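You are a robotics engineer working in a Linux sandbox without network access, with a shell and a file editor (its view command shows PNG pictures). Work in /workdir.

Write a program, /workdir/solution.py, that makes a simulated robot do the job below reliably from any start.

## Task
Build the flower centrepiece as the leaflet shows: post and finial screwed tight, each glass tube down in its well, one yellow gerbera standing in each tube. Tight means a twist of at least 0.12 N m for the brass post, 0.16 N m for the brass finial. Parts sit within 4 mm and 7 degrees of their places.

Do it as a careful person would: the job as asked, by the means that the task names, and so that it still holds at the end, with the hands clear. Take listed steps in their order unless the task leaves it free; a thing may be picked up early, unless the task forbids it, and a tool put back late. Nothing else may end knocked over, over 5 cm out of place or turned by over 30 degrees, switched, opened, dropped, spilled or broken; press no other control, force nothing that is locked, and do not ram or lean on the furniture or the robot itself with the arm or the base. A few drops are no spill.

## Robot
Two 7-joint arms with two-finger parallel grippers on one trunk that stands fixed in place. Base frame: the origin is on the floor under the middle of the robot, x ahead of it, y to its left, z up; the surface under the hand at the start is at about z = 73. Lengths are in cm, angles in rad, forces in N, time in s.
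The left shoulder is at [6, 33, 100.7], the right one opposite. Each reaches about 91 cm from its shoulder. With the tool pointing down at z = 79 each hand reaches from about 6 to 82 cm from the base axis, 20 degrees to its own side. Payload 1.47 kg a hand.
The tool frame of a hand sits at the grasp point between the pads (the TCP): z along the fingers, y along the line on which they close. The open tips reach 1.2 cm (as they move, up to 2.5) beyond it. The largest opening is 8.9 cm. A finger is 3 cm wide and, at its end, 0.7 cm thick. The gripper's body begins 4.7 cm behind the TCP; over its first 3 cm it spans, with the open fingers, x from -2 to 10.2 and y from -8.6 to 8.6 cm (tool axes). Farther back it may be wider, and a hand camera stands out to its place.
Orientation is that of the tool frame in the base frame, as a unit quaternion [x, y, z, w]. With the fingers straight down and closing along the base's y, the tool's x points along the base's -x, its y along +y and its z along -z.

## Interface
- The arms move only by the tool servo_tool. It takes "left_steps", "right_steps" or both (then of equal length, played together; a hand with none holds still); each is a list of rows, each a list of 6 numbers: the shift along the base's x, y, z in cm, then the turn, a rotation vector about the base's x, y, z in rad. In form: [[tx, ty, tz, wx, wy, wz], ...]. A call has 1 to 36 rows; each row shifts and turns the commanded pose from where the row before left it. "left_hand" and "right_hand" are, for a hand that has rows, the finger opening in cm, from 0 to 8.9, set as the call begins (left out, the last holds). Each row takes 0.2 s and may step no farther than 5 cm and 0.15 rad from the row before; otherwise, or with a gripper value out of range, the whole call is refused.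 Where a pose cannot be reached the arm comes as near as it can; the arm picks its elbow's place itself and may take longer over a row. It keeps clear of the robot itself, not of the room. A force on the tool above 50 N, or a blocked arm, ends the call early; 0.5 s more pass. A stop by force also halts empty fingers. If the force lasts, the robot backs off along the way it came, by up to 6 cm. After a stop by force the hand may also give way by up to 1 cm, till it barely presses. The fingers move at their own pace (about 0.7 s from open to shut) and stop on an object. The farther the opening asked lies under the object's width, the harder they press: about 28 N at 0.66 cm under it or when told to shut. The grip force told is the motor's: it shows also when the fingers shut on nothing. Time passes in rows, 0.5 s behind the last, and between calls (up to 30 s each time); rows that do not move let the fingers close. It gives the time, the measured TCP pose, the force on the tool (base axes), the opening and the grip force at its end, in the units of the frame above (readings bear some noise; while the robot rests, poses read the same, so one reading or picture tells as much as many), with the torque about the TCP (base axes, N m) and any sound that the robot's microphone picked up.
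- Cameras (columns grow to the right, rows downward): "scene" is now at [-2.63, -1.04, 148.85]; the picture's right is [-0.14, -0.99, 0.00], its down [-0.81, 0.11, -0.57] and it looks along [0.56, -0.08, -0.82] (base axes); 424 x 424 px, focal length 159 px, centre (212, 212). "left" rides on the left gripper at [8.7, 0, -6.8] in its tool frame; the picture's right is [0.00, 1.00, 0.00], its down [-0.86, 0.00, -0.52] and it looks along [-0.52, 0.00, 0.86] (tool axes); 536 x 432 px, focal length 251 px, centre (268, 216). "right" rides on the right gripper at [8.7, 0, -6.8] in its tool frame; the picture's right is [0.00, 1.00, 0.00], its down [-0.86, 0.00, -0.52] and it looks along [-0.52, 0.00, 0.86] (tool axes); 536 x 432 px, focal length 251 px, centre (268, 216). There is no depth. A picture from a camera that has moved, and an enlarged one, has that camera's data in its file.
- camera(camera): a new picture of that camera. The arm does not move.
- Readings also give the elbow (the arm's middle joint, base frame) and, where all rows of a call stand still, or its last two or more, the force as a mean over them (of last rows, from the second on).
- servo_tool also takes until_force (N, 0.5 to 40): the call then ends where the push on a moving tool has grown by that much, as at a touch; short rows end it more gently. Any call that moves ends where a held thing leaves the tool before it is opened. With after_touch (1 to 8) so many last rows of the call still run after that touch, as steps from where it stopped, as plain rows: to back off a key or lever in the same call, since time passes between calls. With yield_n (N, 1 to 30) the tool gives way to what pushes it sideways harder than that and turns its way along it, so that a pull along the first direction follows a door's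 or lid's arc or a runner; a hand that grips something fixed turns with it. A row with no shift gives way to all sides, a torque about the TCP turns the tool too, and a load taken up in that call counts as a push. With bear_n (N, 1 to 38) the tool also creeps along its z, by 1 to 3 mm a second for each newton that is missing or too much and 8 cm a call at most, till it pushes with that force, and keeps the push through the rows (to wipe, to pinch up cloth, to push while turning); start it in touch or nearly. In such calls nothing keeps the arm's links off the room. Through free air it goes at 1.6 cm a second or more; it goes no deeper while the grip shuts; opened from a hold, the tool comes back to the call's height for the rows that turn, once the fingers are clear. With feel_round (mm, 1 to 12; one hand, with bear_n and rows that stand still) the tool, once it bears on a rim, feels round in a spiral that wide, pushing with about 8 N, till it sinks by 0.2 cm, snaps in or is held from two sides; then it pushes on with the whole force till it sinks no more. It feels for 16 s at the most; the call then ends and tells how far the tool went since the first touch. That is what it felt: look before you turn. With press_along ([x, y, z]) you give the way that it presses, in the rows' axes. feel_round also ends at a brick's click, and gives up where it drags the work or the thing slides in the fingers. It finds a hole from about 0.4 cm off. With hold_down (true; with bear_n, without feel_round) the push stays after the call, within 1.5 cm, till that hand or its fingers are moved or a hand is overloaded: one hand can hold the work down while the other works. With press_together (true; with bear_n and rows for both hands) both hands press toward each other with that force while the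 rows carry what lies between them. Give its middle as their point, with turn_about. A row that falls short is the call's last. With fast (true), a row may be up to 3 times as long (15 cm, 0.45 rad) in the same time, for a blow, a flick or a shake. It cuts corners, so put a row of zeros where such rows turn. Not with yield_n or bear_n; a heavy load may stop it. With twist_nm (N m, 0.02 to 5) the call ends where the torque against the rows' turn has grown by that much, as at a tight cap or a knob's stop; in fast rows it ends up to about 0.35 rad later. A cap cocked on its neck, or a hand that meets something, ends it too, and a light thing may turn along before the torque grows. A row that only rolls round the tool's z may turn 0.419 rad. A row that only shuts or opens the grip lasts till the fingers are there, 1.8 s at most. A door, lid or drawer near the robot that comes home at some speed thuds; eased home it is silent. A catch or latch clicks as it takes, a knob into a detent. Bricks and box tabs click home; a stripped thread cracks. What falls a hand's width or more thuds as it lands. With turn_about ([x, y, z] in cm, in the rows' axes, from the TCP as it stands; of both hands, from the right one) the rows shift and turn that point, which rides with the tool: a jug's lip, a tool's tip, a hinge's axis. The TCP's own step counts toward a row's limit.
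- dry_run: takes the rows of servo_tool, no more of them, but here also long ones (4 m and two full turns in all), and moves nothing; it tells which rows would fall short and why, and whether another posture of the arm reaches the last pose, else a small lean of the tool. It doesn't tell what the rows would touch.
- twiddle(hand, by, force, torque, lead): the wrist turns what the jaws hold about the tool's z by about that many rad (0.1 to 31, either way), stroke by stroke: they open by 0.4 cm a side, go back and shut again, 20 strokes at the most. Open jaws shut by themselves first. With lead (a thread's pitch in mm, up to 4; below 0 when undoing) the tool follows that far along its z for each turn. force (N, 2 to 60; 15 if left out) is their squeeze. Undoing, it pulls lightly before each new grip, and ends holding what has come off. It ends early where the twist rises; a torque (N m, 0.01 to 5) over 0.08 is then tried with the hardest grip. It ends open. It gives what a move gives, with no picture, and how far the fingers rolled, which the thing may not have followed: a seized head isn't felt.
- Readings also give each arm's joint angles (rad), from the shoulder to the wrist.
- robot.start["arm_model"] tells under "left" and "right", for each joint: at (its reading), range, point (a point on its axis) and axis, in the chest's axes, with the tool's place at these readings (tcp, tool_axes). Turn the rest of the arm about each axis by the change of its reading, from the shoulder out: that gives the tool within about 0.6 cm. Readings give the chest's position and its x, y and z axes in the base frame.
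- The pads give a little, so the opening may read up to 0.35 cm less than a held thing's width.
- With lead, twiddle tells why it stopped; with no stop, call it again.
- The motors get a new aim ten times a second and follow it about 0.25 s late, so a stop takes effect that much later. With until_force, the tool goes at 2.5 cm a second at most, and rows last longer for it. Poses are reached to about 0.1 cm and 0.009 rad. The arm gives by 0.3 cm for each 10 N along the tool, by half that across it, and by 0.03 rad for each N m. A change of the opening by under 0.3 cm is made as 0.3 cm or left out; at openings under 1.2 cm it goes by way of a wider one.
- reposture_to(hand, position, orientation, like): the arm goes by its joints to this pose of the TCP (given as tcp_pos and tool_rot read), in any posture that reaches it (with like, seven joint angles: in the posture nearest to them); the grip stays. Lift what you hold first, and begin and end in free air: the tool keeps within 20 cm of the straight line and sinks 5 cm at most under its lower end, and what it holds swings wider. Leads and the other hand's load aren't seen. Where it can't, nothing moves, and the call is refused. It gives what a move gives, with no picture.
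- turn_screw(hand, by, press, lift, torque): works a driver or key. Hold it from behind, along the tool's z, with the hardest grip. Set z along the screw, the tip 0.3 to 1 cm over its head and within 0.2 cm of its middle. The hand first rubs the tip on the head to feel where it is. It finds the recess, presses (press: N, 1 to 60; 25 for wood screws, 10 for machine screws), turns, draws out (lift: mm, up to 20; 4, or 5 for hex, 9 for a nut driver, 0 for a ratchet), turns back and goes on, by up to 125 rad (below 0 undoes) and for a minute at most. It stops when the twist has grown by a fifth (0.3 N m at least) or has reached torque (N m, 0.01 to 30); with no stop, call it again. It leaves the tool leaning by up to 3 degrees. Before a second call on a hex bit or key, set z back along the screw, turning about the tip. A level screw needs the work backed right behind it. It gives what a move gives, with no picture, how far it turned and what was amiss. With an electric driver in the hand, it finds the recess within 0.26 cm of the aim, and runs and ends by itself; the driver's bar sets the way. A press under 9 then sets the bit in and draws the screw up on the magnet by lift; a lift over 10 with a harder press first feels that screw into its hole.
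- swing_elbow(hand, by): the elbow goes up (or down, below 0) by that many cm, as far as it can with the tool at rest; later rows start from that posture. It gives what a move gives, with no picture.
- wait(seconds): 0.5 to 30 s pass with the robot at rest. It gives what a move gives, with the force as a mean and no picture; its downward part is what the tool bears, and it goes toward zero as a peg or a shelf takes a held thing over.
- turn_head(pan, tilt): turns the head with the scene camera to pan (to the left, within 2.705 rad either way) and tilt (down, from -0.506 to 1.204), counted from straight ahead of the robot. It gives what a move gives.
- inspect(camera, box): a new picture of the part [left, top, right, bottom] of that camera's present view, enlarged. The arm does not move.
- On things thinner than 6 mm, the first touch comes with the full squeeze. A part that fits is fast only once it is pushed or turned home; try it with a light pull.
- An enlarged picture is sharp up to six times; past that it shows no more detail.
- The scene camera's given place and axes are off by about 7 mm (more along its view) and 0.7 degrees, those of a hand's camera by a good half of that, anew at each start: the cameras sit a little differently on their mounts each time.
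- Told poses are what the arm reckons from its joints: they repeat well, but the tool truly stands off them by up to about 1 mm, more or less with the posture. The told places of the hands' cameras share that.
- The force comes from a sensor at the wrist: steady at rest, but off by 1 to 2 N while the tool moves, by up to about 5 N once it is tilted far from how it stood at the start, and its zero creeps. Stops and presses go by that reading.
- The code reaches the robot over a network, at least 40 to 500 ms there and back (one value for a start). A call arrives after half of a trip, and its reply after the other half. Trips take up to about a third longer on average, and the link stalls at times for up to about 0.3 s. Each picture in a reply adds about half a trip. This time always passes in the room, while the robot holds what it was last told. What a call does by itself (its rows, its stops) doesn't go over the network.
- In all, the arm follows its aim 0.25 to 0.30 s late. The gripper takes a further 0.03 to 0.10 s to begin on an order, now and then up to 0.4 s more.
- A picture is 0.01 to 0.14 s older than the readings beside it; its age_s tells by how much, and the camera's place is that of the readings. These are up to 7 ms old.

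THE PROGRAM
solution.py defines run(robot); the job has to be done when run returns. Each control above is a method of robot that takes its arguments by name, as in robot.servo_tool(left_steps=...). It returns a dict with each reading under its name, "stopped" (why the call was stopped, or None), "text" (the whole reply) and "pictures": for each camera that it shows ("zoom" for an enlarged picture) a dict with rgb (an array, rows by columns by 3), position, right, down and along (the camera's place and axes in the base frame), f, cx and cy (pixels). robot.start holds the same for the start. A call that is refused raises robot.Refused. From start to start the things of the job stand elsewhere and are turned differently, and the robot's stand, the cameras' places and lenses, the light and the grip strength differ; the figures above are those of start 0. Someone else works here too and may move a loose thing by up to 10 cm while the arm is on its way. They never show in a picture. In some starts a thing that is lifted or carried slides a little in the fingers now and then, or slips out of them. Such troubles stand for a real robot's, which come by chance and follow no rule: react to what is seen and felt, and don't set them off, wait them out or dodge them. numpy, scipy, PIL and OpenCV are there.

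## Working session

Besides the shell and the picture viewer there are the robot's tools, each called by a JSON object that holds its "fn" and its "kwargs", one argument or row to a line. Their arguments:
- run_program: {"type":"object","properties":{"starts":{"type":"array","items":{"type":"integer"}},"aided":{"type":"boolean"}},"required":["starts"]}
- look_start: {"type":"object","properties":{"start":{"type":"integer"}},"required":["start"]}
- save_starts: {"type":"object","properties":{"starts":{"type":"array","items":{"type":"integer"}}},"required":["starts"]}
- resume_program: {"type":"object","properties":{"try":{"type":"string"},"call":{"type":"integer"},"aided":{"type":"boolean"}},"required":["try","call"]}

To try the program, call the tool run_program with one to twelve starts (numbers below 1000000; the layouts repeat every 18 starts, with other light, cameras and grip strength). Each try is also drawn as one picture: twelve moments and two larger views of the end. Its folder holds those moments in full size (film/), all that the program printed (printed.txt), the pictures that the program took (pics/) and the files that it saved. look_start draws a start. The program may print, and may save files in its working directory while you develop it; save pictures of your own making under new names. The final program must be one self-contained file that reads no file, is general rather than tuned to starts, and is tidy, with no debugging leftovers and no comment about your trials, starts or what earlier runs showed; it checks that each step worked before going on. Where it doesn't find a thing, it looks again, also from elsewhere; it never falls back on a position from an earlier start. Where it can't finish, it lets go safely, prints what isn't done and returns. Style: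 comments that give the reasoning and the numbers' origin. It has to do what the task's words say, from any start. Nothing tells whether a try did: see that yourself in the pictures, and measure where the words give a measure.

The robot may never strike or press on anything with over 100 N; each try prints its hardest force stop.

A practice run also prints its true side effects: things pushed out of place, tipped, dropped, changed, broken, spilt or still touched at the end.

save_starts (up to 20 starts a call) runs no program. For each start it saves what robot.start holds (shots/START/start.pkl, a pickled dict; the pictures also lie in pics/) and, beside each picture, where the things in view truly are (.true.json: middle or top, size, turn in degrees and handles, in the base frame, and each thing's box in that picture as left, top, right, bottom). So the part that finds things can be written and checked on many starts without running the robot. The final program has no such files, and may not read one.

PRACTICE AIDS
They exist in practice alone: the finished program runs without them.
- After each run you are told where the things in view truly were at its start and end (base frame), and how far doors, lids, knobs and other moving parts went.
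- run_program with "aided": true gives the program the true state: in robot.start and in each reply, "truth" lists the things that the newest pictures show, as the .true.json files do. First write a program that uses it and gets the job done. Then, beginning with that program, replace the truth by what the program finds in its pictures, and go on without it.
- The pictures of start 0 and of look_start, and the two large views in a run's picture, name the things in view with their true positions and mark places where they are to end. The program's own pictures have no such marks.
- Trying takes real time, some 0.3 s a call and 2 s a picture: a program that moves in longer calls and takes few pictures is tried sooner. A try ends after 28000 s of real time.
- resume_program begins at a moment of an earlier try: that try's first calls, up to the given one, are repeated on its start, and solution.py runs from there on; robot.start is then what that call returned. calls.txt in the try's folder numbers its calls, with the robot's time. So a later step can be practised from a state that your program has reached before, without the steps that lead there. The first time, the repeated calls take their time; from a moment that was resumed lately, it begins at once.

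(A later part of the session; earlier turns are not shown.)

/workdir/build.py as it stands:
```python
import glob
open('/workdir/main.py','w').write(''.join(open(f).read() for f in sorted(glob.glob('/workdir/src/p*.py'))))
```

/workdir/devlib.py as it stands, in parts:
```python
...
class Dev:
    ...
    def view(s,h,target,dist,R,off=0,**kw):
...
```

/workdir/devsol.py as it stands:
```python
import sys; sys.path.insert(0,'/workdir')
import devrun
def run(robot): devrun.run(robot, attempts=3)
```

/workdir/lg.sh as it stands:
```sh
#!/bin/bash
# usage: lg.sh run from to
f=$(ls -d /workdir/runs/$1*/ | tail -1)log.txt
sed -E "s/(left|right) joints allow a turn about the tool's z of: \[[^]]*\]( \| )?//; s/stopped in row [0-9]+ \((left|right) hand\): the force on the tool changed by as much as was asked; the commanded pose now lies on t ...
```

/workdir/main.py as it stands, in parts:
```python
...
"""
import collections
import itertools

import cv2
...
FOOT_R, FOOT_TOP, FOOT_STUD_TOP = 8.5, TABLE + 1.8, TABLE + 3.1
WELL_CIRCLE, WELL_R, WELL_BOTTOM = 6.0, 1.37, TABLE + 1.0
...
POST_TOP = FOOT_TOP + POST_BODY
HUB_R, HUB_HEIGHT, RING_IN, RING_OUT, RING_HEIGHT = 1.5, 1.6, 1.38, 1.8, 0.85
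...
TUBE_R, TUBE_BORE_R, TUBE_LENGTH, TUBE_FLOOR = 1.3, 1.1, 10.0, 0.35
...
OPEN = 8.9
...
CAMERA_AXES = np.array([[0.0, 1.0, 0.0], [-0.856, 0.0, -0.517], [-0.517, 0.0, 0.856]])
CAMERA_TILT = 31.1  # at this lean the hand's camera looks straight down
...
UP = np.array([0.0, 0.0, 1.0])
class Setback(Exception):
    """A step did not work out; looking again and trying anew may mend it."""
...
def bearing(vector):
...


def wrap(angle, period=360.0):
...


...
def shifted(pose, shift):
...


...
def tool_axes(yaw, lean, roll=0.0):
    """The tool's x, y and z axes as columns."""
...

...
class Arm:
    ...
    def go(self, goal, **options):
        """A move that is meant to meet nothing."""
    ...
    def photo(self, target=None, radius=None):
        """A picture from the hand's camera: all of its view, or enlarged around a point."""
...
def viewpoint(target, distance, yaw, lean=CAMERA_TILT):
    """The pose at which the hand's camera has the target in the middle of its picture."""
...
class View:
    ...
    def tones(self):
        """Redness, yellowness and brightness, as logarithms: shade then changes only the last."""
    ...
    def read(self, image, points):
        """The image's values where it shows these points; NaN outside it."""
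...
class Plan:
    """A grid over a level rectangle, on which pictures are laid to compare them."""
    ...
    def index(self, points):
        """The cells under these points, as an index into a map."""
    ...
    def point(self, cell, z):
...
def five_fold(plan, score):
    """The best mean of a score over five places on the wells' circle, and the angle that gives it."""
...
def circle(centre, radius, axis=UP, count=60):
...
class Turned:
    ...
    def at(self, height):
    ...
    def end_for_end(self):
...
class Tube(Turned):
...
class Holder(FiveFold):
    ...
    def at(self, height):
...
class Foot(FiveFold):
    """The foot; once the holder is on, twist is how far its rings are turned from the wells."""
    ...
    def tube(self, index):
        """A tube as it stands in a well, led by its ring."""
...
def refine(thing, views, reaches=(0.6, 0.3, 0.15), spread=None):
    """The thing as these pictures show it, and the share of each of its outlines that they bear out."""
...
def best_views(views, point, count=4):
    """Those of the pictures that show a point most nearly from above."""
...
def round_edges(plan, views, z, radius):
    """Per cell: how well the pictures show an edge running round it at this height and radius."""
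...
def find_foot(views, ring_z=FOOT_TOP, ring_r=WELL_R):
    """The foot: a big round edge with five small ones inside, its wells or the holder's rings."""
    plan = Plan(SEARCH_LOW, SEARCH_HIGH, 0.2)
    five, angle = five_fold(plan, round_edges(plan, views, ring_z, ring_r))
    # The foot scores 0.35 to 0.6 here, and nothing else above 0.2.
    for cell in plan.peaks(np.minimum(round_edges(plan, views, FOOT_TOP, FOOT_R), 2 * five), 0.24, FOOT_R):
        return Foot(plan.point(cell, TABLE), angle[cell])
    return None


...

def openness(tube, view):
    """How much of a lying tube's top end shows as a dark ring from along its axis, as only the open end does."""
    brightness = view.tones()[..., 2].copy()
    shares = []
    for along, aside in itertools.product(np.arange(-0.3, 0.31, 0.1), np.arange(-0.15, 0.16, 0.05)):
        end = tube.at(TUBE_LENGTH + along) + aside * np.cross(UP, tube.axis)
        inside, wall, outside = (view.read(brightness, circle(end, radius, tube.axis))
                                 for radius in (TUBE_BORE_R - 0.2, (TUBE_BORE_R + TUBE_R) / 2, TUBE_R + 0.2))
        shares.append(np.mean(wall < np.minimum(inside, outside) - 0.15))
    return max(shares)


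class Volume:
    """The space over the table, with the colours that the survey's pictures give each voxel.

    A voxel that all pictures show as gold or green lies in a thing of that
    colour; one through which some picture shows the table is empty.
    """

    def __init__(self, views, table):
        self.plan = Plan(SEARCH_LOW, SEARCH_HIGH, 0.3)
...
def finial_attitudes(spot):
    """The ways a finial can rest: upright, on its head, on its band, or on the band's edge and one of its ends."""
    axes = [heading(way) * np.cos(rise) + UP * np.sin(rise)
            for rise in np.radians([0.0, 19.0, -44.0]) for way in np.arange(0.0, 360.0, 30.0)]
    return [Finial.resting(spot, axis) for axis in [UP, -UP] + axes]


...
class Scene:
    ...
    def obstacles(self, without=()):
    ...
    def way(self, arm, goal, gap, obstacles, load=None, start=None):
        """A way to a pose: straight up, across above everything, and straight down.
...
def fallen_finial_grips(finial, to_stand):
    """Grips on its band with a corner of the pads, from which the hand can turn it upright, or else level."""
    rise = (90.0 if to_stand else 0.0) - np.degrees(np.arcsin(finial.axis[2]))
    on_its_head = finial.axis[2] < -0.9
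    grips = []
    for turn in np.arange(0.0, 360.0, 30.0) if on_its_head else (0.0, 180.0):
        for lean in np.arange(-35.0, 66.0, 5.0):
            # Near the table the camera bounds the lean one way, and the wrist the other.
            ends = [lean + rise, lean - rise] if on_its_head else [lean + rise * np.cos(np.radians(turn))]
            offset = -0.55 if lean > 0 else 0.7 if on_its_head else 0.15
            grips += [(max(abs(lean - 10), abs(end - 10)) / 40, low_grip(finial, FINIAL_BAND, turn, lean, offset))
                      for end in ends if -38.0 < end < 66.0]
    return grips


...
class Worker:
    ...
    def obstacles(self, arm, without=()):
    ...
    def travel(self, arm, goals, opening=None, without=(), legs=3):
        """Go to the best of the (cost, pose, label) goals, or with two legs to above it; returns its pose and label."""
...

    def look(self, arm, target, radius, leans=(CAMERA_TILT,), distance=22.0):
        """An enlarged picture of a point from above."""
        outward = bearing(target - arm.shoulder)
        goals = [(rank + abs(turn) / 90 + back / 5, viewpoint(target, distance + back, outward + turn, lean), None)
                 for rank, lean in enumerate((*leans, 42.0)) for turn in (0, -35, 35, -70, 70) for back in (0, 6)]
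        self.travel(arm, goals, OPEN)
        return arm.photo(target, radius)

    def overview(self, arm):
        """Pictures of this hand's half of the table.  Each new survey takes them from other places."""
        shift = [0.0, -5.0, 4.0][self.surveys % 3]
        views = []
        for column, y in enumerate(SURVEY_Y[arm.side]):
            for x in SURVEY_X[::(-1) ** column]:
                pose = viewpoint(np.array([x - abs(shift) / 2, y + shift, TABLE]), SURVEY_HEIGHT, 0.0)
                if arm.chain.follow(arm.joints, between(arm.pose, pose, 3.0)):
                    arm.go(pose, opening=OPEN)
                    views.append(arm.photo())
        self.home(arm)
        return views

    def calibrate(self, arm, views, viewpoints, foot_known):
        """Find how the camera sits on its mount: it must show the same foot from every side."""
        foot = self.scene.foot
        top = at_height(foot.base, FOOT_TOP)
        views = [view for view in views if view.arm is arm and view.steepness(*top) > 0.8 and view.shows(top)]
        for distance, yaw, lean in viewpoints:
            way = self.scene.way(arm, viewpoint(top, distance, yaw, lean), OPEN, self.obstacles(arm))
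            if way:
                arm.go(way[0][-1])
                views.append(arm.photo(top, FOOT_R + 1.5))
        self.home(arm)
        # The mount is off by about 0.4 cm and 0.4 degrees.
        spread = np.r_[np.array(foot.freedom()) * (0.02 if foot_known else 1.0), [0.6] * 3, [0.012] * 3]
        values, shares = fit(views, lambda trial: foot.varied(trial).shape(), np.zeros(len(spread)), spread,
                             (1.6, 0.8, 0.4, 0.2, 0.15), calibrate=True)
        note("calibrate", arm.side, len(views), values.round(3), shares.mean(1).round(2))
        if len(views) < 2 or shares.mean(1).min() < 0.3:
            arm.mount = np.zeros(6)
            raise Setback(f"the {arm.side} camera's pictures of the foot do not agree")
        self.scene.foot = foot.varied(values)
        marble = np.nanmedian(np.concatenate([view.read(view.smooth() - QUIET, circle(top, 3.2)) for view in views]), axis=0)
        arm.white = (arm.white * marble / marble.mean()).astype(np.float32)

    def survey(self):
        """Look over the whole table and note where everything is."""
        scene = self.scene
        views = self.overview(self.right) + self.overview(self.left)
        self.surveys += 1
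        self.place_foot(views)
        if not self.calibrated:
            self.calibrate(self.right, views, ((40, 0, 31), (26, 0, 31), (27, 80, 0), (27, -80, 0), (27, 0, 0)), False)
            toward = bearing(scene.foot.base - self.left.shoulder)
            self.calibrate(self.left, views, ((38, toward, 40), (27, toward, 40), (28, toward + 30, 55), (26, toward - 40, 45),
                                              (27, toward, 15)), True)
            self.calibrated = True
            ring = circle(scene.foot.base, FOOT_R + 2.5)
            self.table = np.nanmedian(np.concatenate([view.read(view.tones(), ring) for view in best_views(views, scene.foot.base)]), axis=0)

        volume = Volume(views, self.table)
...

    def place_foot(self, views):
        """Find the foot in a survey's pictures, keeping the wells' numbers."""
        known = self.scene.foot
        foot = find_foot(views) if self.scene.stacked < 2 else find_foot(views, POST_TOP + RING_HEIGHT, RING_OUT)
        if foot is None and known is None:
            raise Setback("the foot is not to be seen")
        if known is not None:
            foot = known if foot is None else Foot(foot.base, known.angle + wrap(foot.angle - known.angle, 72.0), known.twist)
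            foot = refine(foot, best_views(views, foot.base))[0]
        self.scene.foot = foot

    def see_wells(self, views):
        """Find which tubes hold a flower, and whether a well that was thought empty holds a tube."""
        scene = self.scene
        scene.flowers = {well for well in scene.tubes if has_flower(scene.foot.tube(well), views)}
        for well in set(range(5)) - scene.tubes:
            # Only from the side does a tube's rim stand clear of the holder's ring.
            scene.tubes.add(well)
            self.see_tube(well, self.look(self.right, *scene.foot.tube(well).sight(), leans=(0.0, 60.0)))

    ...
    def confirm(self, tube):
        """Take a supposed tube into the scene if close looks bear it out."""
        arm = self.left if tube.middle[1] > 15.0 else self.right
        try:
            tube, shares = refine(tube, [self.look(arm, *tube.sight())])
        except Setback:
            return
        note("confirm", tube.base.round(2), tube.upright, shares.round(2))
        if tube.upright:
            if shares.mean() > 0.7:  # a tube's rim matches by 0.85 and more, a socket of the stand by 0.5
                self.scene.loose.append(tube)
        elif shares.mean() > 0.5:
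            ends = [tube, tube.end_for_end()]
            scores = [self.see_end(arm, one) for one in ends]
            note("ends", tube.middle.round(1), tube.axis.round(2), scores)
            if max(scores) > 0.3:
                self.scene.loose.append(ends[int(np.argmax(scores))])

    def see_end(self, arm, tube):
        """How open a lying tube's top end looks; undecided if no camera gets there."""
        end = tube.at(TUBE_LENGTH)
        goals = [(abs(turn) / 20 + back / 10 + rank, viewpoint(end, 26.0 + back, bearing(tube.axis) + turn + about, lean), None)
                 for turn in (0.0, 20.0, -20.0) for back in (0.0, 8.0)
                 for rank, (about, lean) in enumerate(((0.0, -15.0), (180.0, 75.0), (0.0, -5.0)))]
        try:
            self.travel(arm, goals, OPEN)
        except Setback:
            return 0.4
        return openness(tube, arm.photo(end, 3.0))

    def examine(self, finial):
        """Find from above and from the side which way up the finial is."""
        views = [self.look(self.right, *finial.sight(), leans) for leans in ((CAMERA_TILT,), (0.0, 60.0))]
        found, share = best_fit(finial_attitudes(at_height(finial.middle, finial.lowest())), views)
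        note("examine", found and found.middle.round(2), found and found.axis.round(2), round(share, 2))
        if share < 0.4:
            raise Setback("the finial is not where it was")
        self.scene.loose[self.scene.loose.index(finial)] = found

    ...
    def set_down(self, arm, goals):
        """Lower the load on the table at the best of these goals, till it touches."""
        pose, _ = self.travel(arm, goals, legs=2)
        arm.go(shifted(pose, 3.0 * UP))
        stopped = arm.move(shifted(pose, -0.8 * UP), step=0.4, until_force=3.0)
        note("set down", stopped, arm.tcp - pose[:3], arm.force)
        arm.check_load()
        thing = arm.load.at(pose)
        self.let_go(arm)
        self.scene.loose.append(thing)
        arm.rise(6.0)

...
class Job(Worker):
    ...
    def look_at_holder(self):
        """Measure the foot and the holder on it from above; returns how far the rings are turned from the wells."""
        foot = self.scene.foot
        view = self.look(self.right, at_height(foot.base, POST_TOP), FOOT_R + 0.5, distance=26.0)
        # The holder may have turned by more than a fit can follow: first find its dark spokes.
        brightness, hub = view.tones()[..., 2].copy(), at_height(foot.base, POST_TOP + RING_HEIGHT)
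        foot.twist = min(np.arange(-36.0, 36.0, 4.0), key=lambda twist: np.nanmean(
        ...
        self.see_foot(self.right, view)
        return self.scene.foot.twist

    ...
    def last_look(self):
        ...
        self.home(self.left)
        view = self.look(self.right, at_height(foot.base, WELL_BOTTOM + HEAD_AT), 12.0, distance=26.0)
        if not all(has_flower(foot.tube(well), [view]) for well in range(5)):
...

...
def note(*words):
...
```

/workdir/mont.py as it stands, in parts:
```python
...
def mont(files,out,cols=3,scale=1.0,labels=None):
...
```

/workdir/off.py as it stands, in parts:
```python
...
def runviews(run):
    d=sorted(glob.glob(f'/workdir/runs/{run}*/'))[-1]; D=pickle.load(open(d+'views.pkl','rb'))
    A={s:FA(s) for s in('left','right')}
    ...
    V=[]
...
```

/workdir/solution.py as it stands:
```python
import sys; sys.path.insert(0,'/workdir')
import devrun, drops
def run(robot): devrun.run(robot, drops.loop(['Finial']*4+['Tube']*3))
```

{"fn": "run_program", "kwargs": {
  "starts": [1,10,30,31],
  "aided": true
}}

```text
start 1: the program ran to its end; ended at 245 s after 210 calls; force stops 0; side effects: none; picture: runs/025_start1/film.png
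truly, at the start (base frame, cm): marble foot middle [46.1, -7.5, 74.5], turned -19.0 degrees; five-ring tube holder middle [57.1, -43.8, 73.8], turned -171.0 degrees; glass flower tube middle [68.0, -23.3, 74.3], turned -80.0 degrees; glass flower tube middle [32.8, 7.7, 78.0], turned -150.0 degrees; glass flower tube middle [59.7, -9.1, 78.0], turned 179.0 degrees; glass flower tube middle [35.2, -34.2, 78.0], turned -126.0 degrees; glass flower tube middle [68.4, -10.6, 78.0], turned -103.0 degrees; yellow silk gerbera middle [45.5, 14.0, 75.9], turned -69.0 degrees; yellow silk gerbera middle [50.4, 20.4, 75.9], turned 111.0 degrees; yellow silk gerbera middle [56.5, 15.1, 75.9], turned -69.0 degrees; yellow silk gerbera middle [61.4, 21.5, 75.9], turned 111.0 degrees; yellow silk gerbera middle [67.4, 16.1, 75.9], turned -69.0 degrees; brass post middle [34.7, -39.0, 74.1], turned 175.0 degrees; brass finial middle [44.9, -34.4, 74.4], turned 103.0 degrees; wooden flower rest middle [56.2, 18.0, 74.6], turned -84.0 degrees; wooden tube stand middle [48.2, -24.1, 73.8], turned -86.0 degrees
truly, at the end (base frame, cm): marble foot middle [46.1, -7.5, 74.5], turned -19.0 degrees; five-ring tube holder middle [57.1, -43.8, 73.8], turned -171.0 degrees; glass flower tube middle [68.0, -23.3, 74.3], turned -80.0 degrees; glass flower tube middle [32.8, 7.7, 78.0], turned -150.0 degrees; glass flower tube middle [59.7, -9.1, 78.0], turned 179.0 degrees; glass flower tube middle [35.2, -34.2, 78.0], turned -126.0 degrees; glass flower tube middle [68.4, -10.6, 78.0], turned -103.0 degrees; yellow silk gerbera middle [45.5, 14.0, 75.9], turned -69.0 degrees; yellow silk gerbera middle [50.4, 20.4, 75.9], turned 111.0 degrees; yellow silk gerbera middle [56.5, 15.1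, 75.9], turned -69.0 degrees; yellow silk gerbera middle [61.4, 21.5, 75.9], turned 111.0 degrees; yellow silk gerbera middle [67.4, 16.1, 75.9], turned -69.0 degrees; brass post middle [34.7, -39.0, 74.1], turned 175.0 degrees; brass finial middle [44.9, -34.4, 74.4], turned 103.0 degrees; wooden tube stand middle [48.2, -24.1, 73.8], turned -86.0 degrees; wooden flower rest middle [56.2, 18.0, 74.6], turned -84.0 degrees
Setback the foot is not to be seen
Setback the foot is not to be seen
Setback the left hand did not get to its goal (it fell short)
calls 208 pictures 61 time 245 cpu 9

start 10: the program ran to its end; ended at 701 s after 420 calls; force stops 0; side effects: posy finial on the floor; picture: runs/025_start10/film.png
truly, at the start (base frame, cm): marble foot middle [47.5, -19.1, 74.5], turned -8.0 degrees; five-ring tube holder middle [56.1, -56.9, 73.8], turned -76.0 degrees; glass flower tube middle [60.8, -25.2, 78.0], turned 72.0 degrees; glass flower tube middle [45.5, -39.0, 78.0], turned -131.0 degrees; glass flower tube middle [64.9, -19.4, 78.0], turned 166.0 degrees; glass flower tube middle [32.4, -53.2, 78.0], turned 170.0 degrees; glass flower tube middle [36.1, -24.8, 74.3], turned 179.0 degrees; yellow silk gerbera middle [43.7, 3.9, 75.9], turned -63.0 degrees; yellow silk gerbera middle [47.9, 10.8, 75.9], turned 117.0 degrees; yellow silk gerbera middle [54.4, 6.1, 75.9], turned -63.0 degrees; yellow silk gerbera middle [58.6, 13.0, 75.9], turned 117.0 degrees; yellow silk gerbera middle [65.2, 8.3, 75.9], turned -63.0 degrees; brass post middle [37.9, -43.8, 74.1], turned 106.0 degrees; brass finial middle [32.4, -46.3, 74.4], turned -172.0 degrees; wooden flower rest middle [53.8, 9.0, 74.6], turned -78.0 degrees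; wooden tube stand middle [49.0, -32.8, 73.8], turned -90.0 degrees
truly, at the end (base frame, cm): marble foot middle [47.5, -19.1, 74.5], turned -8.0 degrees; glass flower tube middle [60.8, -25.2, 78.0], turned 72.0 degrees; glass flower tube middle [45.5, -39.0, 78.0], turned -131.0 degrees; glass flower tube middle [64.9, -19.4, 78.0], turned 166.0 degrees; glass flower tube middle [32.4, -53.2, 78.0], turned 170.0 degrees; glass flower tube middle [36.1, -24.8, 74.3], turned 179.0 degrees; yellow silk gerbera middle [43.7, 3.9, 75.9], turned -63.0 degrees; yellow silk gerbera middle [47.9, 10.8, 75.9], turned 117.0 degrees; yellow silk gerbera middle [54.4, 6.1, 75.9], turned -63.0 degrees; yellow silk gerbera middle [58.6, 13.0, 75.9], turned 117.0 degrees; yellow silk gerbera middle [65.2, 8.3, 75.9], turned -63.0 degrees; brass post middle [37.9, -43.8, 74.1], turned 104.0 degrees; brass finial middle [-42.5, -55.0, 1.4], turned 106.0 degrees; wooden tube stand middle [49.0, -32.8, 73.8], turned -90.0 degrees; crank knob middle [37.5, 32.0, 74.7], turned -90.0 degrees; spinner crank middle [37.5, 41.9, 74.4], turned -90.0 degrees
Setback the finial slipped out of the fingers
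Setback no loose finial is to be seen
Setback no loose finial is to be seen
Setback no loose finial is to be seen
calls 418 pictures 114 time 699 cpu 83

start 30: the program ran to its end; ended at 1601 s after 1073 calls; force stops 0; side effects: none; picture: runs/025_start30/film.png
truly, at the start (base frame, cm): marble foot middle [61.6, -17.4, 74.5], turned -94.0 degrees; five-ring tube holder middle [66.9, -48.9, 73.8], turned -118.0 degrees; glass flower tube middle [40.9, -11.0, 78.0], turned -55.0 degrees; glass flower tube middle [48.4, -19.2, 78.0], turned -168.0 degrees; glass flower tube middle [41.7, -21.2, 78.0], turned -75.0 degrees; glass flower tube middle [45.5, -48.7, 78.0], turned -44.0 degrees; glass flower tube middle [40.6, -15.9, 78.0], turned -60.0 degrees; yellow silk gerbera middle [42.2, 1.3, 75.9], turned -63.0 degrees; yellow silk gerbera middle [46.4, 8.3, 75.9], turned 117.0 degrees; yellow silk gerbera middle [53.0, 3.6, 75.9], turned -63.0 degrees; yellow silk gerbera middle [57.2, 10.5, 75.9], turned 117.0 degrees; yellow silk gerbera middle [63.8, 5.8, 75.9], turned -63.0 degrees; brass post middle [44.4, -41.0, 74.1], turned -159.0 degrees; brass finial middle [33.2, -33.4, 74.4], turned -36.0 degrees; wooden tube stand middle [54.0, -32.8, 73.8], turned -90.0 degrees; wooden flower rest middle [52.4, 6.5, 74.6], turned -78.0 degrees
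truly, at the end (base frame, cm): marble foot middle [61.6, -17.4, 74.5], turned -94.0 degrees; five-ring tube holder middle [67.0, -48.8, 73.8], turned -118.0 degrees; glass flower tube middle [40.9, -11.0, 78.0], turned -55.0 degrees; glass flower tube middle [46.1, -18.3, 74.3], turned -112.0 degrees; glass flower tube middle [44.2, -21.8, 78.0], turned -67.0 degrees; glass flower tube middle [45.5, -48.7, 78.0], turned -44.0 degrees; glass flower tube middle [39.9, -15.7, 78.0], turned -70.0 degrees; yellow silk gerbera middle [42.2, 1.3, 75.9], turned -63.0 degrees; yellow silk gerbera middle [46.4, 8.3, 75.9], turned 117.0 degrees; yellow silk gerbera middle [53.0, 3.6, 75.9], turned -63.0 degrees; yellow silk gerbera middle [57.2, 10.5, 75.9], turned 117.0 degrees; yellow silk gerbera middle [63.8, 5.8, 75.9], turned -63.0 degrees; brass post middle [44.4, -41.0, 74.1], turned -159.0 degrees; wooden tube stand middle [54.2, -32.8, 73.8], turned -90.0 degrees; crank knob middle [42.5, 32.0, 74.7], turned -90.0 degrees; spinner crank middle [42.5, 41.9, 74.4], turned -90.0 degrees
Setback the finial slipped out of the fingers
Setback the finial slipped out of the fingers
Setback the right hand finds no clear way
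Setback the finial slipped out of the fingers
Setback the finial slipped out of the fingers
Setback the tube slipped out of the fingers
Setback the tube slipped out of the fingers
Setback the tube slipped out of the fingers
calls 1071 pictures 252 time 1600 cpu 158

start 31: the program ran to its end; ended at 915 s after 538 calls; force stops 0; side effects: posy finial on the floor; picture: runs/025_start31/film.png
truly, at the start (base frame, cm): marble foot middle [45.5, -19.5, 74.5], turned 3.0 degrees; five-ring tube holder middle [51.5, -45.7, 73.8], turned -1.0 degrees; glass flower tube middle [32.1, -16.8, 78.0], turned 76.0 degrees; glass flower tube middle [29.3, -7.3, 78.0], turned 18.0 degrees; glass flower tube middle [29.3, -38.7, 78.0], turned 167.0 degrees; glass flower tube middle [38.4, -39.0, 78.0], turned -143.0 degrees; glass flower tube middle [63.5, -22.8, 78.0], turned 104.0 degrees; yellow silk gerbera middle [36.8, 6.7, 75.9], turned -70.0 degrees; yellow silk gerbera middle [41.8, 13.0, 75.9], turned 110.0 degrees; yellow silk gerbera middle [47.8, 7.5, 75.9], turned -70.0 degrees; yellow silk gerbera middle [52.8, 13.8, 75.9], turned 110.0 degrees; yellow silk gerbera middle [58.7, 8.3, 75.9], turned -70.0 degrees; brass post middle [38.4, -44.7, 74.1], turned 2.0 degrees; brass finial middle [29.3, -45.1, 74.4], turned -38.0 degrees; wooden flower rest middle [47.5, 10.5, 74.6], turned -86.0 degrees; wooden tube stand middle [44.0, -32.8, 73.8], turned -90.0 degrees
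truly, at the end (base frame, cm): marble foot middle [45.5, -19.5, 74.5], turned 3.0 degrees; five-ring tube holder middle [51.5, -45.7, 73.8], turned -1.0 degrees; glass flower tube middle [32.1, -16.8, 78.0], turned 76.0 degrees; glass flower tube middle [29.3, -7.3, 78.0], turned 18.0 degrees; glass flower tube middle [29.3, -38.7, 78.0], turned 167.0 degrees; glass flower tube middle [38.4, -39.0, 78.0], turned -143.0 degrees; glass flower tube middle [63.5, -22.8, 78.0], turned 104.0 degrees; yellow silk gerbera middle [36.8, 6.7, 75.9], turned -70.0 degrees; yellow silk gerbera middle [41.8, 13.0, 75.9], turned 110.0 degrees; yellow silk gerbera middle [47.8, 7.5, 75.9], turned -70.0 degrees; yellow silk gerbera middle [52.8, 13.8, 75.9], turned 110.0 degrees; yellow silk gerbera middle [58.7, 8.3, 75.9], turned -70.0 degrees; brass post middle [38.4, -44.7, 74.1], turned 2.0 degrees; wooden tube stand middle [44.0, -32.8, 73.8], turned -90.0 degrees; centrepiece leaflet middle [78.3, -19.5, 86.3], turned -92.0 degrees; crank knob middle [32.5, 32.0, 74.7], turned -90.0 degrees
Setback the finial slipped out of the fingers
Setback the finial slipped out of the fingers
Setback no loose finial is to be seen
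Setback the finial is not where it was
Setback the finial is not where it was
calls 536 pictures 141 time 909 cpu 100
```

```bash
cd /workdir && W=200 ./lg.sh 025_start1/ | head -20; for s in 10 30 31; do echo == $s; W=190 ./lg.sh 025_start$s | grep -E "examine|ends|PRINT|set down|gripped|grip fin|False \[" | sed -E 's/^#([0-9]+) t[0-9]+ /#\1 /; s/np.float64//g'; done; cat > t10.py <<'E'
from off import *
get,D=runviews('025_start1/')
mont([get(i).rgb[:,:,::-1] for i in (4,5,6,7,15,16)],'view/a.png',3,0.9)
E
sed -i "s#glob.glob(f'/workdir/runs/{run}\*/')#glob.glob(f'/workdir/runs/{run}' if run[-1]=='/' else f'/workdir/runs/{run}*/')#" off.py; python3 t10.py
```

```text
== 10
#111 v32 confirm [ 35.99 -29.86  74.3 ] False [0.75] 
#121 v34 ends [ 36.  -24.9  74.3] [0.01 1.   0.  ] [(1.0), (0.25)] TRUE [36.1, -24.8, 74.3] yaw 179.0 tilt 90 z [72.5, 76.1]
#131 v36 examine [ 32.37 -46.29  74.4 ] [-0.  0.  1.] 0.95 TRUE [32.4, -46.3, 74.4] yaw -172.0 tilt 0 z [73.0, 75.8]
#136 v37 grip finial [ 1.1   2.45 45.    0.    0.    5.    0.  ] 
#146 v38 gripped 2.97 [ 0.   -0.08  0.03] [-0.1  0.2  0.2] 
#151 v38 PRINT Setback the finial slipped out of the fingers 
#229 v61 confirm [ 36.   -29.88  74.3 ] False [0.75] 
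#239 v63 ends [ 36.1 -24.9  74.3] [0.01 1.   0.  ] [(1.0), (0.23333333333333334)] TRUE [36.1, -24.8, 74.3] yaw 179.0 tilt 90 z [72.5, 76.1]
#239 v63 PRINT Setback no loose finial is to be seen 
#320 v87 confirm [ 35.99 -29.86  74.3 ] False [0.75] 
#330 v89 ends [ 36.  -24.9  74.3] [0.01 1.   0.  ] [(0.9833333333333333), (0.21666666666666667)] TRUE [36.1, -24.8, 74.3] yaw 179.0 tilt 90 z [72.5, 76.1]
#330 v89 PRINT Setback no loose finial is to be seen 
#408 v112 confirm [ 36.   -29.89  74.3 ] False [0.67] 
#418 v114 ends [ 36.1 -24.9  74.3] [0.01 1.   0.  ] [(1.0), (0.23333333333333334)] TRUE [36.1, -24.8, 74.3] yaw 179.0 tilt 90 z [72.5, 76.1]
#418 v114 PRINT Setback no loose finial is to be seen 
== 30
#119 v34 examine [ 33.24 -33.42  74.4 ] [0. 0. 1.] 0.93 TRUE [33.2, -33.4, 74.4] yaw -36.0 tilt 0 z [73.0, 75.8]
#124 v35 grip finial [1.1  2.45 0.   0.   0.   5.   0.  ] 
#133 v36 gripped 2.95 [ 0.06 -0.04 -0.04] [-0.4 -0.2 -0.2] 
#138 v36 PRINT Setback the finial slipped out of the fingers 
#224 v61 examine [ 36.38 -31.68  74.33] [ 0.88 -0.34  0.34] 0.79 TRUE [36.3, -31.7, 74.4] yaw -97.0 tilt 69 z [71.9, 76.8]
#229 v62 grip finial [  1.85   1.45 180.    40.     0.     5.    -0.55] 
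#241 v63 gripped 2.95 [ 0.04 -0.02 -0.04] [-0.3  0.   0.4] 
#245 v63 set down TOUCH [-0.09 -0.04  0.08] [-0.2 -0.3  0.3] est [ 53.22 -52.54  74.48] TRUE [53.2, -52.5, 74.4] yaw 126.0 tilt 0 z [73.0, 75.8]
#257 v65 examine [ 53.25 -52.56  74.4 ] [0. 0. 1.] 0.96 TRUE [53.2, -52.5, 74.4] yaw 126.0 tilt 0 z [73.0, 75.8]
#262 v66 grip finial [1.1  2.45 0.   0.   0.   5.   0.  ] 
#272 v67 gripped 2.95 [-0.03 -0.04  0.03] [-0.4  0.   0.3] 
#277 v67 PRINT Setback the finial slipped out of the fingers 
#363 v92 examine [ 53.63 -44.34  74.32] [-0.09 -0.94  0.32] 0.76 TRUE [53.6, -44.3, 74.4] yaw 174.0 tilt 69 z [72.5, 76.3]
#368 v93 grip finial [ 1.85  1.25  0.   -5.    0.    5.    0.15] 
#380 v94 gripped 2.95 [0.01 0.05 0.03] [-1.1 -0.3 -0.2] 
#382 v94 PRINT Setback the right hand finds no clear way 
#387 v94 set down TOUCH [0.02 0.02 0.  ] [-0.7 -0.3  0.3] est [ 53.65 -44.31  74.32] TRUE [53.6, -44.3, 74.4] yaw 175.0 tilt 69 z [72.5, 76.3]
#473 v119 examine [ 53.64 -44.31  74.34] [-0.07 -0.95  0.31] 0.76 TRUE [53.6, -44.3, 74.4] yaw 175.0 tilt 69 z [72.5, 76.3]
#478 v120 grip finial [  1.85   1.37   0.   -10.     0.     5.     0.15] 
#488 v121 gripped 3.0 [ 0.01  0.   -0.03] [-1.1 -0.3 -0.2] 
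#492 v121 set down TOUCH [ 0.11 -0.05  0.18] [-1.1 -0.4 -0.1] est [ 38.11 -52.55  74.58] TRUE [38.0, -52.5, 74.5] yaw -91.0 tilt 1 z [73.1, 76.0]
#504 v123 examine [ 38.01 -52.57  74.4 ] [ 0. -0.  1.] 0.96 TRUE [38.0, -52.6, 74.4] yaw -91.0 tilt 0 z [73.0, 75.8]
#509 v124 grip finial [  1.65   2.45 -45.    20.     0.     5.     0.  ] 
#520 v125 gripped 2.88 [-0.01  0.03  0.06] [-0.7 -0.1  0. ] 
#525 v125 PRINT Setback the finial slipped out of the fingers 
#611 v150 examine [ 41.36 -53.49  74.35] [-0.08  0.89  0.44] 0.76 TRUE [41.4, -53.5, 74.4] yaw -172.0 tilt 69 z [72.5, 76.3]
#622 v152 grip finial [ 1.85  1.41  0.   20.    0.    5.   -0.55] 
#634 v153 gripped 2.95 [-0.03 -0.05  0.05] [-0.8 -0.6  0.1] 
#638 v153 set down TOUCH [-0.14  0.11 -0.12] [-0.6 -0.4  0.3] est [ 37.86 -49.68  74.39] TRUE [37.8, -49.7, 74.5] yaw -48.0 tilt 86 z [72.7, 76.2]
#650 v155 examine [ 37.24 -49.27  74.46] [-0.74 -0.67  0.08] 0.62 TRUE [37.2, -49.2, 74.5] yaw -48.0 tilt 90 z [72.4, 76.6]
#655 v156 grip finial [  1.85   1.94   0.   -35.     0.     5.     0.15] 
#667 v157 gripped 2.95 [ 0.02 -0.02 -0.01] [-1.2 -0.4  0.1] 
#671 v157 set down TOUCH [ 0.13 -0.08  0.09] [-1.3 -0.6 -0.1] est [ 53.43 -52.58  74.49] TRUE [53.4, -52.6, 74.4] yaw -169.0 tilt 1 z [73.0, 75.9]
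#683 v159 examine [ 53.38 -52.69  74.4 ] [ 0. -0.  1.] 0.97 TRUE [53.3, -52.7, 74.4] yaw -169.0 tilt 0 z [73.0, 75.8]
#688 v160 grip finial [1.1  2.45 0.   0.   0.   5.   0.  ] 
#697 v161 gripped 2.93 [-0.03 -0.01  0.01] [-1.6 -0.4  2.5] 
#702 v161 PRINT Setback the finial slipped out of the fingers 
#793 v186 gripped 2.52 [ 0.   -0.    0.05] [-0.9 -1.   0.4] 
#798 v186 PRINT Setback the tube slipped out of the fingers 
#876 v209 confirm [ 51.29 -20.45  74.3 ] False [0.58] 
#886 v211 ends [ 46.7 -18.6  74.3] [-0.93  0.38  0.  ] [(0.23333333333333334), (0.05)] TRUE [46.1, -18.3, 74.3] yaw -112.0 tilt 90 z [72.5, 76.1]
#891 v212 confirm [ 71.53 -23.4   74.3 ] False [0.21] 
#896 v213 confirm [ 66.93 -55.61  74.3 ] False [0.46] 
#901 v214 confirm [ 72.71 -15.23  74.3 ] False [0.48] 
#906 v215 confirm [ 49.08 -56.21  74.3 ] False [0.42] 
#910 v216 confirm [92.12 37.77 74.3 ] False [0.46] 
#915 v217 confirm [ 81.16 -56.41  74.3 ] False [0.29] 
#930 v219 gripped 2.52 [ 0.02  0.07 -0.02] [-1.1 -0.9 -0.1] 
#935 v219 PRINT Setback the tube slipped out of the fingers 
#1015 v242 confirm [ 51.28 -20.43  74.3 ] False [0.62] 
#1025 v244 ends [ 46.6 -18.5  74.3] [-0.93  0.38  0.  ] [(0.23333333333333334), (0.05)] TRUE [46.1, -18.3, 74.3] yaw -112.0 tilt 90 z [72.5, 76.1]
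#1030 v245 confirm [ 63.34 -56.27  74.3 ] False [0.27] 
#1035 v246 confirm [ 72.07 -22.4   74.3 ] False [0.23] 
#1040 v247 confirm [72.76 -9.79 74.3 ] False [0.5] 
#1045 v248 confirm [ 77.57 -56.28  74.3 ] False [0.27] 
#1050 v249 confirm [ 72.91 -17.21  74.3 ] False [0.29] 
#1055 v250 confirm [ 42.3  -37.48  74.3 ] False [0.21] 
#1068 v252 gripped 2.52 [ 0.01  0.01 -0.03] [-1.  -1.1  0.3] 
#1071 v252 PRINT Setback the tube slipped out of the fingers 
== 31
#119 v34 examine [ 29.2  -45.16  74.4 ] [ 0. -0.  1.] 0.95 TRUE [29.3, -45.1, 74.4] yaw -38.0 tilt 0 z [73.0, 75.8]
#124 v35 grip finial [  1.1    2.45 -60.     0.     0.     5.     0.  ] 
#136 v36 gripped 2.96 [-0.05  0.03 -0.04] [0.  0.4 0.4] 
#141 v36 PRINT Setback the finial slipped out of the fingers 
#227 v61 examine [ 53.9  -63.43  74.16] [-0.77  0.55  0.34] 0.83 TRUE [54.0, -63.4, 74.4] yaw -77.0 tilt 69 z [72.1, 76.6]
#232 v62 grip finial [  1.85   1.6  180.    45.     0.     5.    -0.55] 
#244 v63 gripped 2.92 [ 0.    0.03 -0.07] [-0.6  0.7  0.6] 
#248 v63 set down TOUCH [-0.05  0.06  0.05] [-0.2  0.1  0.5] est [ 27.15 -52.44  74.45] TRUE [27.4, -52.4, 74.4] yaw -19.0 tilt 2 z [73.0, 75.9]
#260 v65 examine [ 27.24 -52.43  74.4 ] [-0. -0.  1.] 0.95 TRUE [27.4, -52.4, 74.4] yaw -19.0 tilt 0 z [73.0, 75.8]
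#265 v66 grip finial [  1.1    2.45 -15.     0.     0.     5.     0.  ] 
#276 v67 gripped 2.96 [-0.06  0.03  0.08] [-0.4  0.4  0.3] 
#281 v67 PRINT Setback the finial slipped out of the fingers 
#358 v90 PRINT Setback no loose finial is to be seen 
#444 v115 examine [ 70.44 -35.3   74.82] [ 0.57  0.38 -0.73] 0.41 
#450 v116 PRINT Setback the finial is not where it was 
#536 v141 examine [ 70.28 -35.08  74.55] [ 0.91 -0.4   0.12] 0.38 
#536 v141 PRINT Setback the finial is not where it was sed: can't read /workdir/runs/025_start1/pics/log.txt: No such file or directory
```

View /workdir/view/a.png

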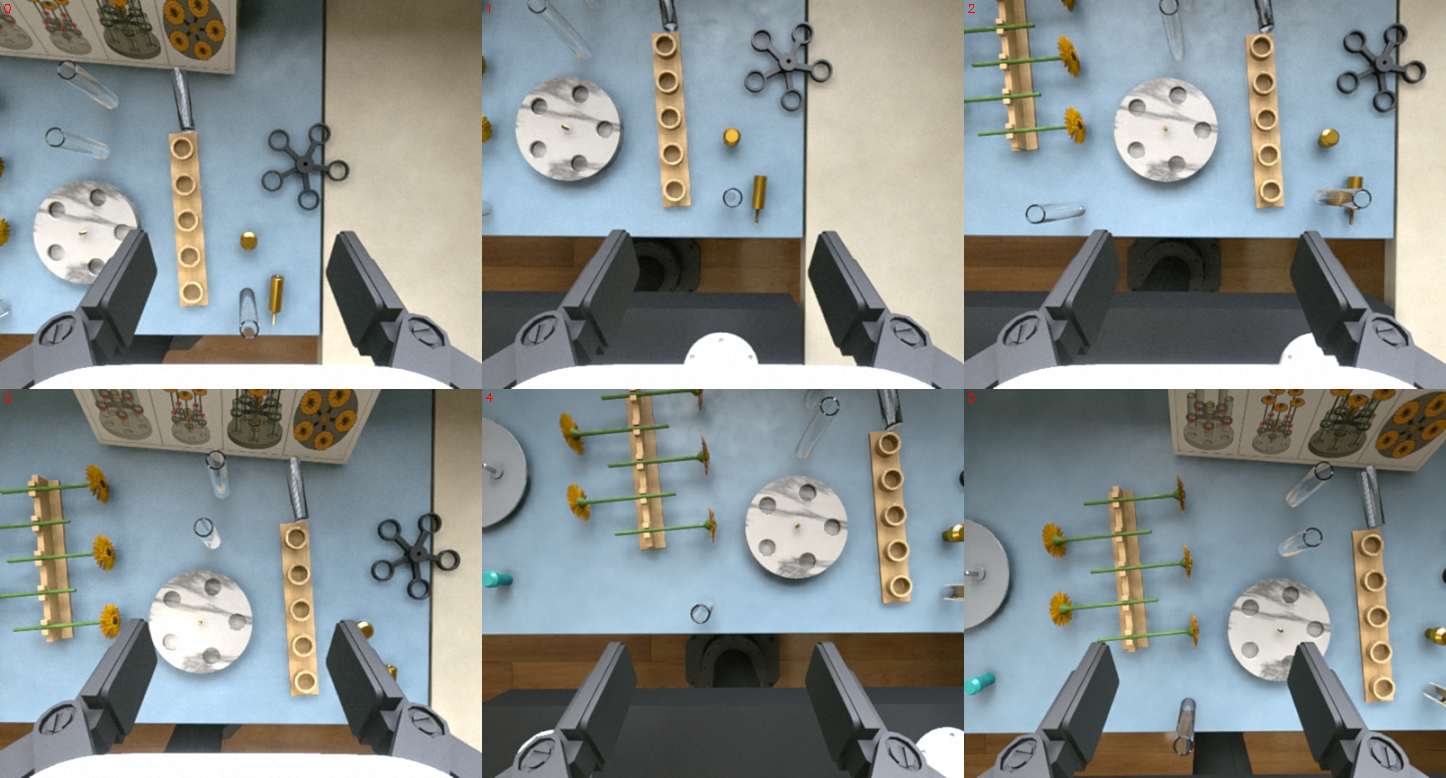

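```bash
cd /workdir && grep -v "^   #.*TOUCH" runs/025_start1/log.txt | cut -c1-250 | head; cat > t10.py <<'E'
from off import *
get,D=runviews('025_start1/')
print(D['cal'])
V=[get(i) for i in range(18)]
for v in V: v.arm.mount=np.zeros(6); v.arm.white=np.ones(3,np.float32)
plan = Plan((35,-20), (58,5), 0.2)
for name,W in [('all',V),('r',V[:9]),('l',V[9:])]+[(i,[V[i]]) for i in (4,5,6,7,15,16)]:
    five, angle = five_fold(plan, round_edges(plan, W, FOOT_TOP, WELL_R)); rim=round_edges(plan, W, FOOT_TOP, FOOT_R)
    c=np.unravel_index(rim.argmax(),rim.shape); c2=np.unravel_index(five.argmax(),rim.shape)
    print(name,rim.max().round(2),plan.point(c,0),five.max().round(2),plan.point(c2,0),np.minimum(rim,2*five).max().round(2))
get,D=runviews('025_start30/')
mont([get(i).rgb[:,:,::-1] for i in (208,209,210)]+[runviews('025_start31/')[0](i).rgb[:,:,::-1] for i in (113,114)]+[runviews('025_start10/')[0](33).rgb[:,:,::-1]],'view/a.png',3,0.9)
E
python3 t10.py
```

```text
#64 t74 v18 PRINT Setback the foot is not to be seen 
#124 t142 v36 PRINT Setback the foot is not to be seen 
#201 t236 v59 calibrate right 10 [-0.52 -0.09  0.   -0.47 -0.   -0.11  0.36 -0.14  0.01 -0.    0.01] [0.79 0.99 0.92 0.91 0.91 0.76 0.74 0.86 0.84 0.89] 
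   #208 servo_tool: left hand out of reach, approached as far as the arm can: row 1 (row 1: the arm can't take that pose from this posture; short by 1.2 cm and 0.105 rad)
#208 t245 v61 PRINT Setback the left hand did not get to its goal (it fell short) 
END fin r26.9 z74.4 y122 t0; pos r33.5 z74.1 y-166 t90; hol r37.9 z73.8 y-8 t0; tub r27.0 z74.3 y-61 t90; tub r20.2 z78.0 y-131 t0; tub r13.7 z78.0 y-162 t0; tub r28.8 z78.0 y-107 t0; tub r22.5 z78.0 y-84 t0; foo r0.0 z74.5 y0 t0; ger r21.5 z75.9 y-5
{'left': (array([0., 0., 0., 0., 0., 0.]), array([1., 1., 1.], dtype=float32)), 'right': (array([-0.106,  0.359, -0.139,  0.005, -0.003,  0.007]), array([1.022, 1.002, 0.976], dtype=float32))}
all 0.22 [46.6 -7.4  0. ] 0.15 [45.4 -7.   0. ] 0.22
r 0.3 [46.6 -7.6  0. ] 0.31 [46.8 -7.6  0. ] 0.3
l 0.3 [45.4 -7.   0. ] 0.33 [45.4 -7.   0. ] 0.3
4 0.13 [46.8 -7.4  0. ] 0.17 [46.8 -7.6  0. ] 0.13
5 0.27 [46.6 -7.6  0. ] 0.29 [46.8 -7.6  0. ] 0.27
6 0.26 [46.6 -7.6  0. ] 0.26 [46.6 -7.6  0. ] 0.26
7 0.19 [46.6 -7.4  0. ] 0.2 [46.8 -7.4  0. ] 0.19
15 0.26 [45.2 -7.   0. ] 0.28 [45.4 -7.   0. ] 0.26
16 0.2 [45.4 -7.2  0. ] 0.16 [45.6 -7.2  0. ] 0.2
```

View /workdir/view/a.png

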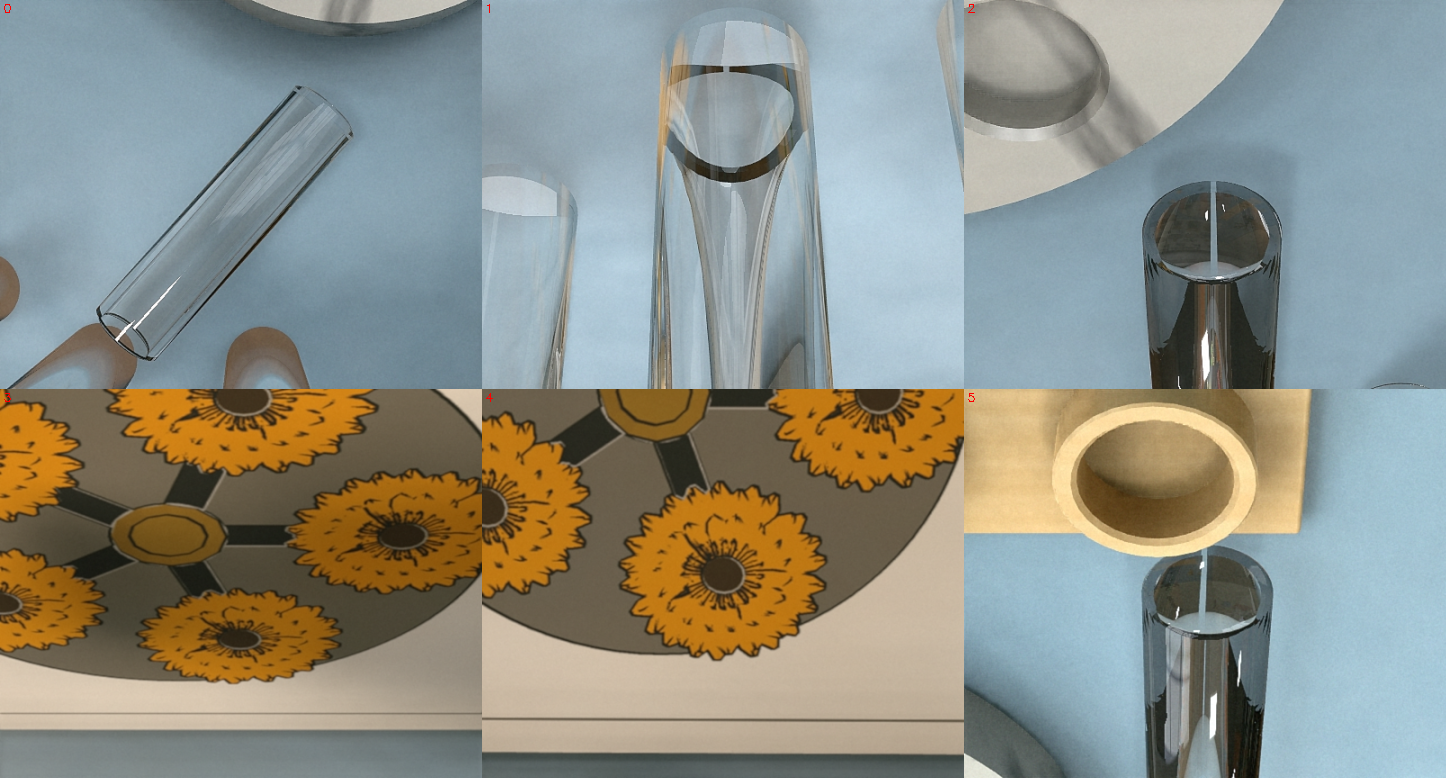

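```bash
cd /workdir && cat > sub.py <<'E'
def sub(p,*pairs):
    p='/workdir/src/'+[f for f in __import__('os').listdir('/workdir/src') if f.startswith(p)][0]
    s=open(p).read()
    for a,b in pairs:
        if isinstance(a,tuple):
            i=s.index(a[0]); j=s.index(a[1],i); s=s[:i]+b+s[j:]
        else:
            assert s.count(a)==1,(p,a,s.count(a))
            s=s.replace(a,b)
    open(p,'w').write(s)
E
python3 - <<'E'
from sub import sub
sub('p0',('import collections\n','import collections\nimport contextlib\n'))
sub('p5',
(('def openness','class Volume'),'''def openness(tube, view):
    """How a lying tube's top end looks from along its axis: a dark ring, up to 1, is open; a dark disc, to -1, closed."""
    brightness = view.tones()[..., 2].copy()
    rings, discs = [], []
    for along, aside in itertools.product(np.arange(-0.8, 0.81, 0.1), np.arange(-0.15, 0.16, 0.05)):
        end = tube.at(TUBE_LENGTH + along) + aside * np.cross(UP, tube.axis)
        inside, wall, outside = (view.read(brightness, circle(end, radius, tube.axis))
                                 for radius in (TUBE_BORE_R - 0.3, (TUBE_BORE_R + TUBE_R) / 2, TUBE_R + 0.2))
        rings.append(np.mean(wall < np.minimum(inside, outside) - 0.15))
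        discs.append(np.mean(inside < np.percentile(np.nan_to_num(outside), 70) - 0.4))
    note("end", max(rings).round(2), np.median(discs).round(2))
    return max(rings) - np.median(discs)


'''),
('[0.0, 19.0, -44.0]','[0.0, 21.0, -44.0]'),
('''    # The foot scores 0.35 to 0.6 here, and nothing else above 0.2.
''','''    # The foot scores 0.3 to 0.6 here, and nothing else above 0.2.
'''),
('2 * five), 0.24, FOOT_R)','2 * five), 0.2, FOOT_R)'))
sub('p6',('if -38.0 < end < 66.0]','if -38.0 < end < 63.0]'))
sub('p7',
(('    def look(','    def overview'),'''    def look(self, arm, target, radius, leans=(CAMERA_TILT,), yaws=None):
        """An enlarged picture of a point, by default from above, and with nothing in the line of sight if that can be."""
        if yaws is None:
            yaws, leans = bearing(target - arm.shoulder) + np.array([0.0, -35.0, 35.0, -70.0, 70.0]), (*leans, 42.0)
        others, goals = self.scene.obstacles(), []
        tree = KDTree(others[np.linalg.norm(others - target, axis=1) > 4.0])
        for (rank, lean), yaw, back in itertools.product(enumerate(leans), yaws, (0.0, 6.0)):
            distance = max(22.0, 2.9 * radius) + back
            ray = target - np.arange(4.0, distance)[:, None] * (tool_axes(yaw, lean) @ CAMERA_AXES[2])
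            cost = rank + abs(wrap(yaw - yaws[0], 180.0)) / 90 + back / 5 + 0.9 * (tree.query(ray)[0].min() < 1.3)
            goals.append((cost, viewpoint(target, distance, yaw, lean), None))
        self.travel(arm, goals, OPEN)
        return arm.photo(target, radius)

'''),
('''            way = self.scene.way(arm, viewpoint(top, distance, yaw, lean), OPEN, self.obstacles(arm))
            if way:
                arm.go(way[0][-1])
                views.append(arm.photo(top, FOOT_R + 1.5))
''','''            with contextlib.suppress(Setback):  # not every place is within reach
                self.travel(arm, [(0.0, viewpoint(top, distance, yaw, lean), None)], OPEN)
                views.append(arm.photo(top, FOOT_R + 1.5))
'''),
('''        self.place_foot(views)
        if not self.calibrated:
''','''        if self.calibrated:
            self.follow_foot(views)
        else:
            # Till they are calibrated, the two cameras may disagree by over a centimetre.
            scene.foot = (find_foot([view for view in views if view.arm is self.right])
                          or find_foot([view for view in views if view.arm is self.left]))
            if scene.foot is None:
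                raise Setback("the foot is not to be seen")
'''),
(('    def place_foot','    def see_wells'),'''    def follow_foot(self, views):
        """Find the foot again in a survey's pictures, keeping the wells' numbers."""
        foot = self.scene.foot
        found = find_foot(views) if self.scene.stacked < 2 else find_foot(views, POST_TOP + RING_HEIGHT, RING_OUT)
        if found:  # flowers may hide too much of it
            foot = Foot(found.base, foot.angle + wrap(found.angle - foot.angle, 72.0), foot.twist)
        self.scene.foot = refine(foot, best_views(views, foot.base))[0]

'''),
('''            if max(scores) > 0.3:''','''            if np.ptp(scores) > 0.35:'''),
(('    def see_end','    def examine'),'''    def see_end(self, arm, tube):
        """How open a lying tube's top end looks; undecided if the camera does not get there."""
        yaws = bearing(tube.axis) + np.array([0.0, -20.0, 20.0])
        for yaws, leans in ((yaws, (-12.0, -2.0)), (yaws + 180.0, (72.0,))):
            with contextlib.suppress(Setback):
                return openness(tube, self.look(arm, tube.at(TUBE_LENGTH), 3.0, leans, yaws))
        return 0.0

'''),
('if share < 0.4:\n            raise Setback("the finial','if share < 0.5:\n            raise Setback("the finial'),
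('shifted(pose, -0.8 * UP), step=0.4','shifted(pose, -1.5 * UP), step=0.4'),
('if shares.mean() > 0.7:','if shares.mean() > 0.7:'),('elif shares.mean() > 0.5:','elif shares.mean() > 0.45:'))
sub('p8',('FOOT_R + 0.5, distance=26.0)','FOOT_R + 0.5)'),('12.0, distance=26.0)','11.0)'))
E
python3 build.py && python3 - <<'E'
from off import *
import main
main.note=lambda *w: print(*w)
for run,i,b,a in (('025_start30/',209,[51.29,-20.45,74.3],[-.93,.38,0]),('025_start10/',32,[35.99,-29.86,74.3],[.01,1,0]),('025_start10/',61,[35.99,-29.86,74.3],[.01,1,0])):
    get,D=runviews(run); t=Tube(b,a); print(openness(t,get(i)),openness(t.end_for_end(),get(i+1)))
E
cp devsol.py solution.py
```

```text
end 0.33 0.15
end 0.15 0.62
0.18333333333333332 -0.4666666666666667
end 1.0 0.22
end 0.25 0.73
0.7833333333333333 -0.4833333333333333
end 0.98 0.22
end 0.23 0.72
0.7666666666666666 -0.48333333333333334
```

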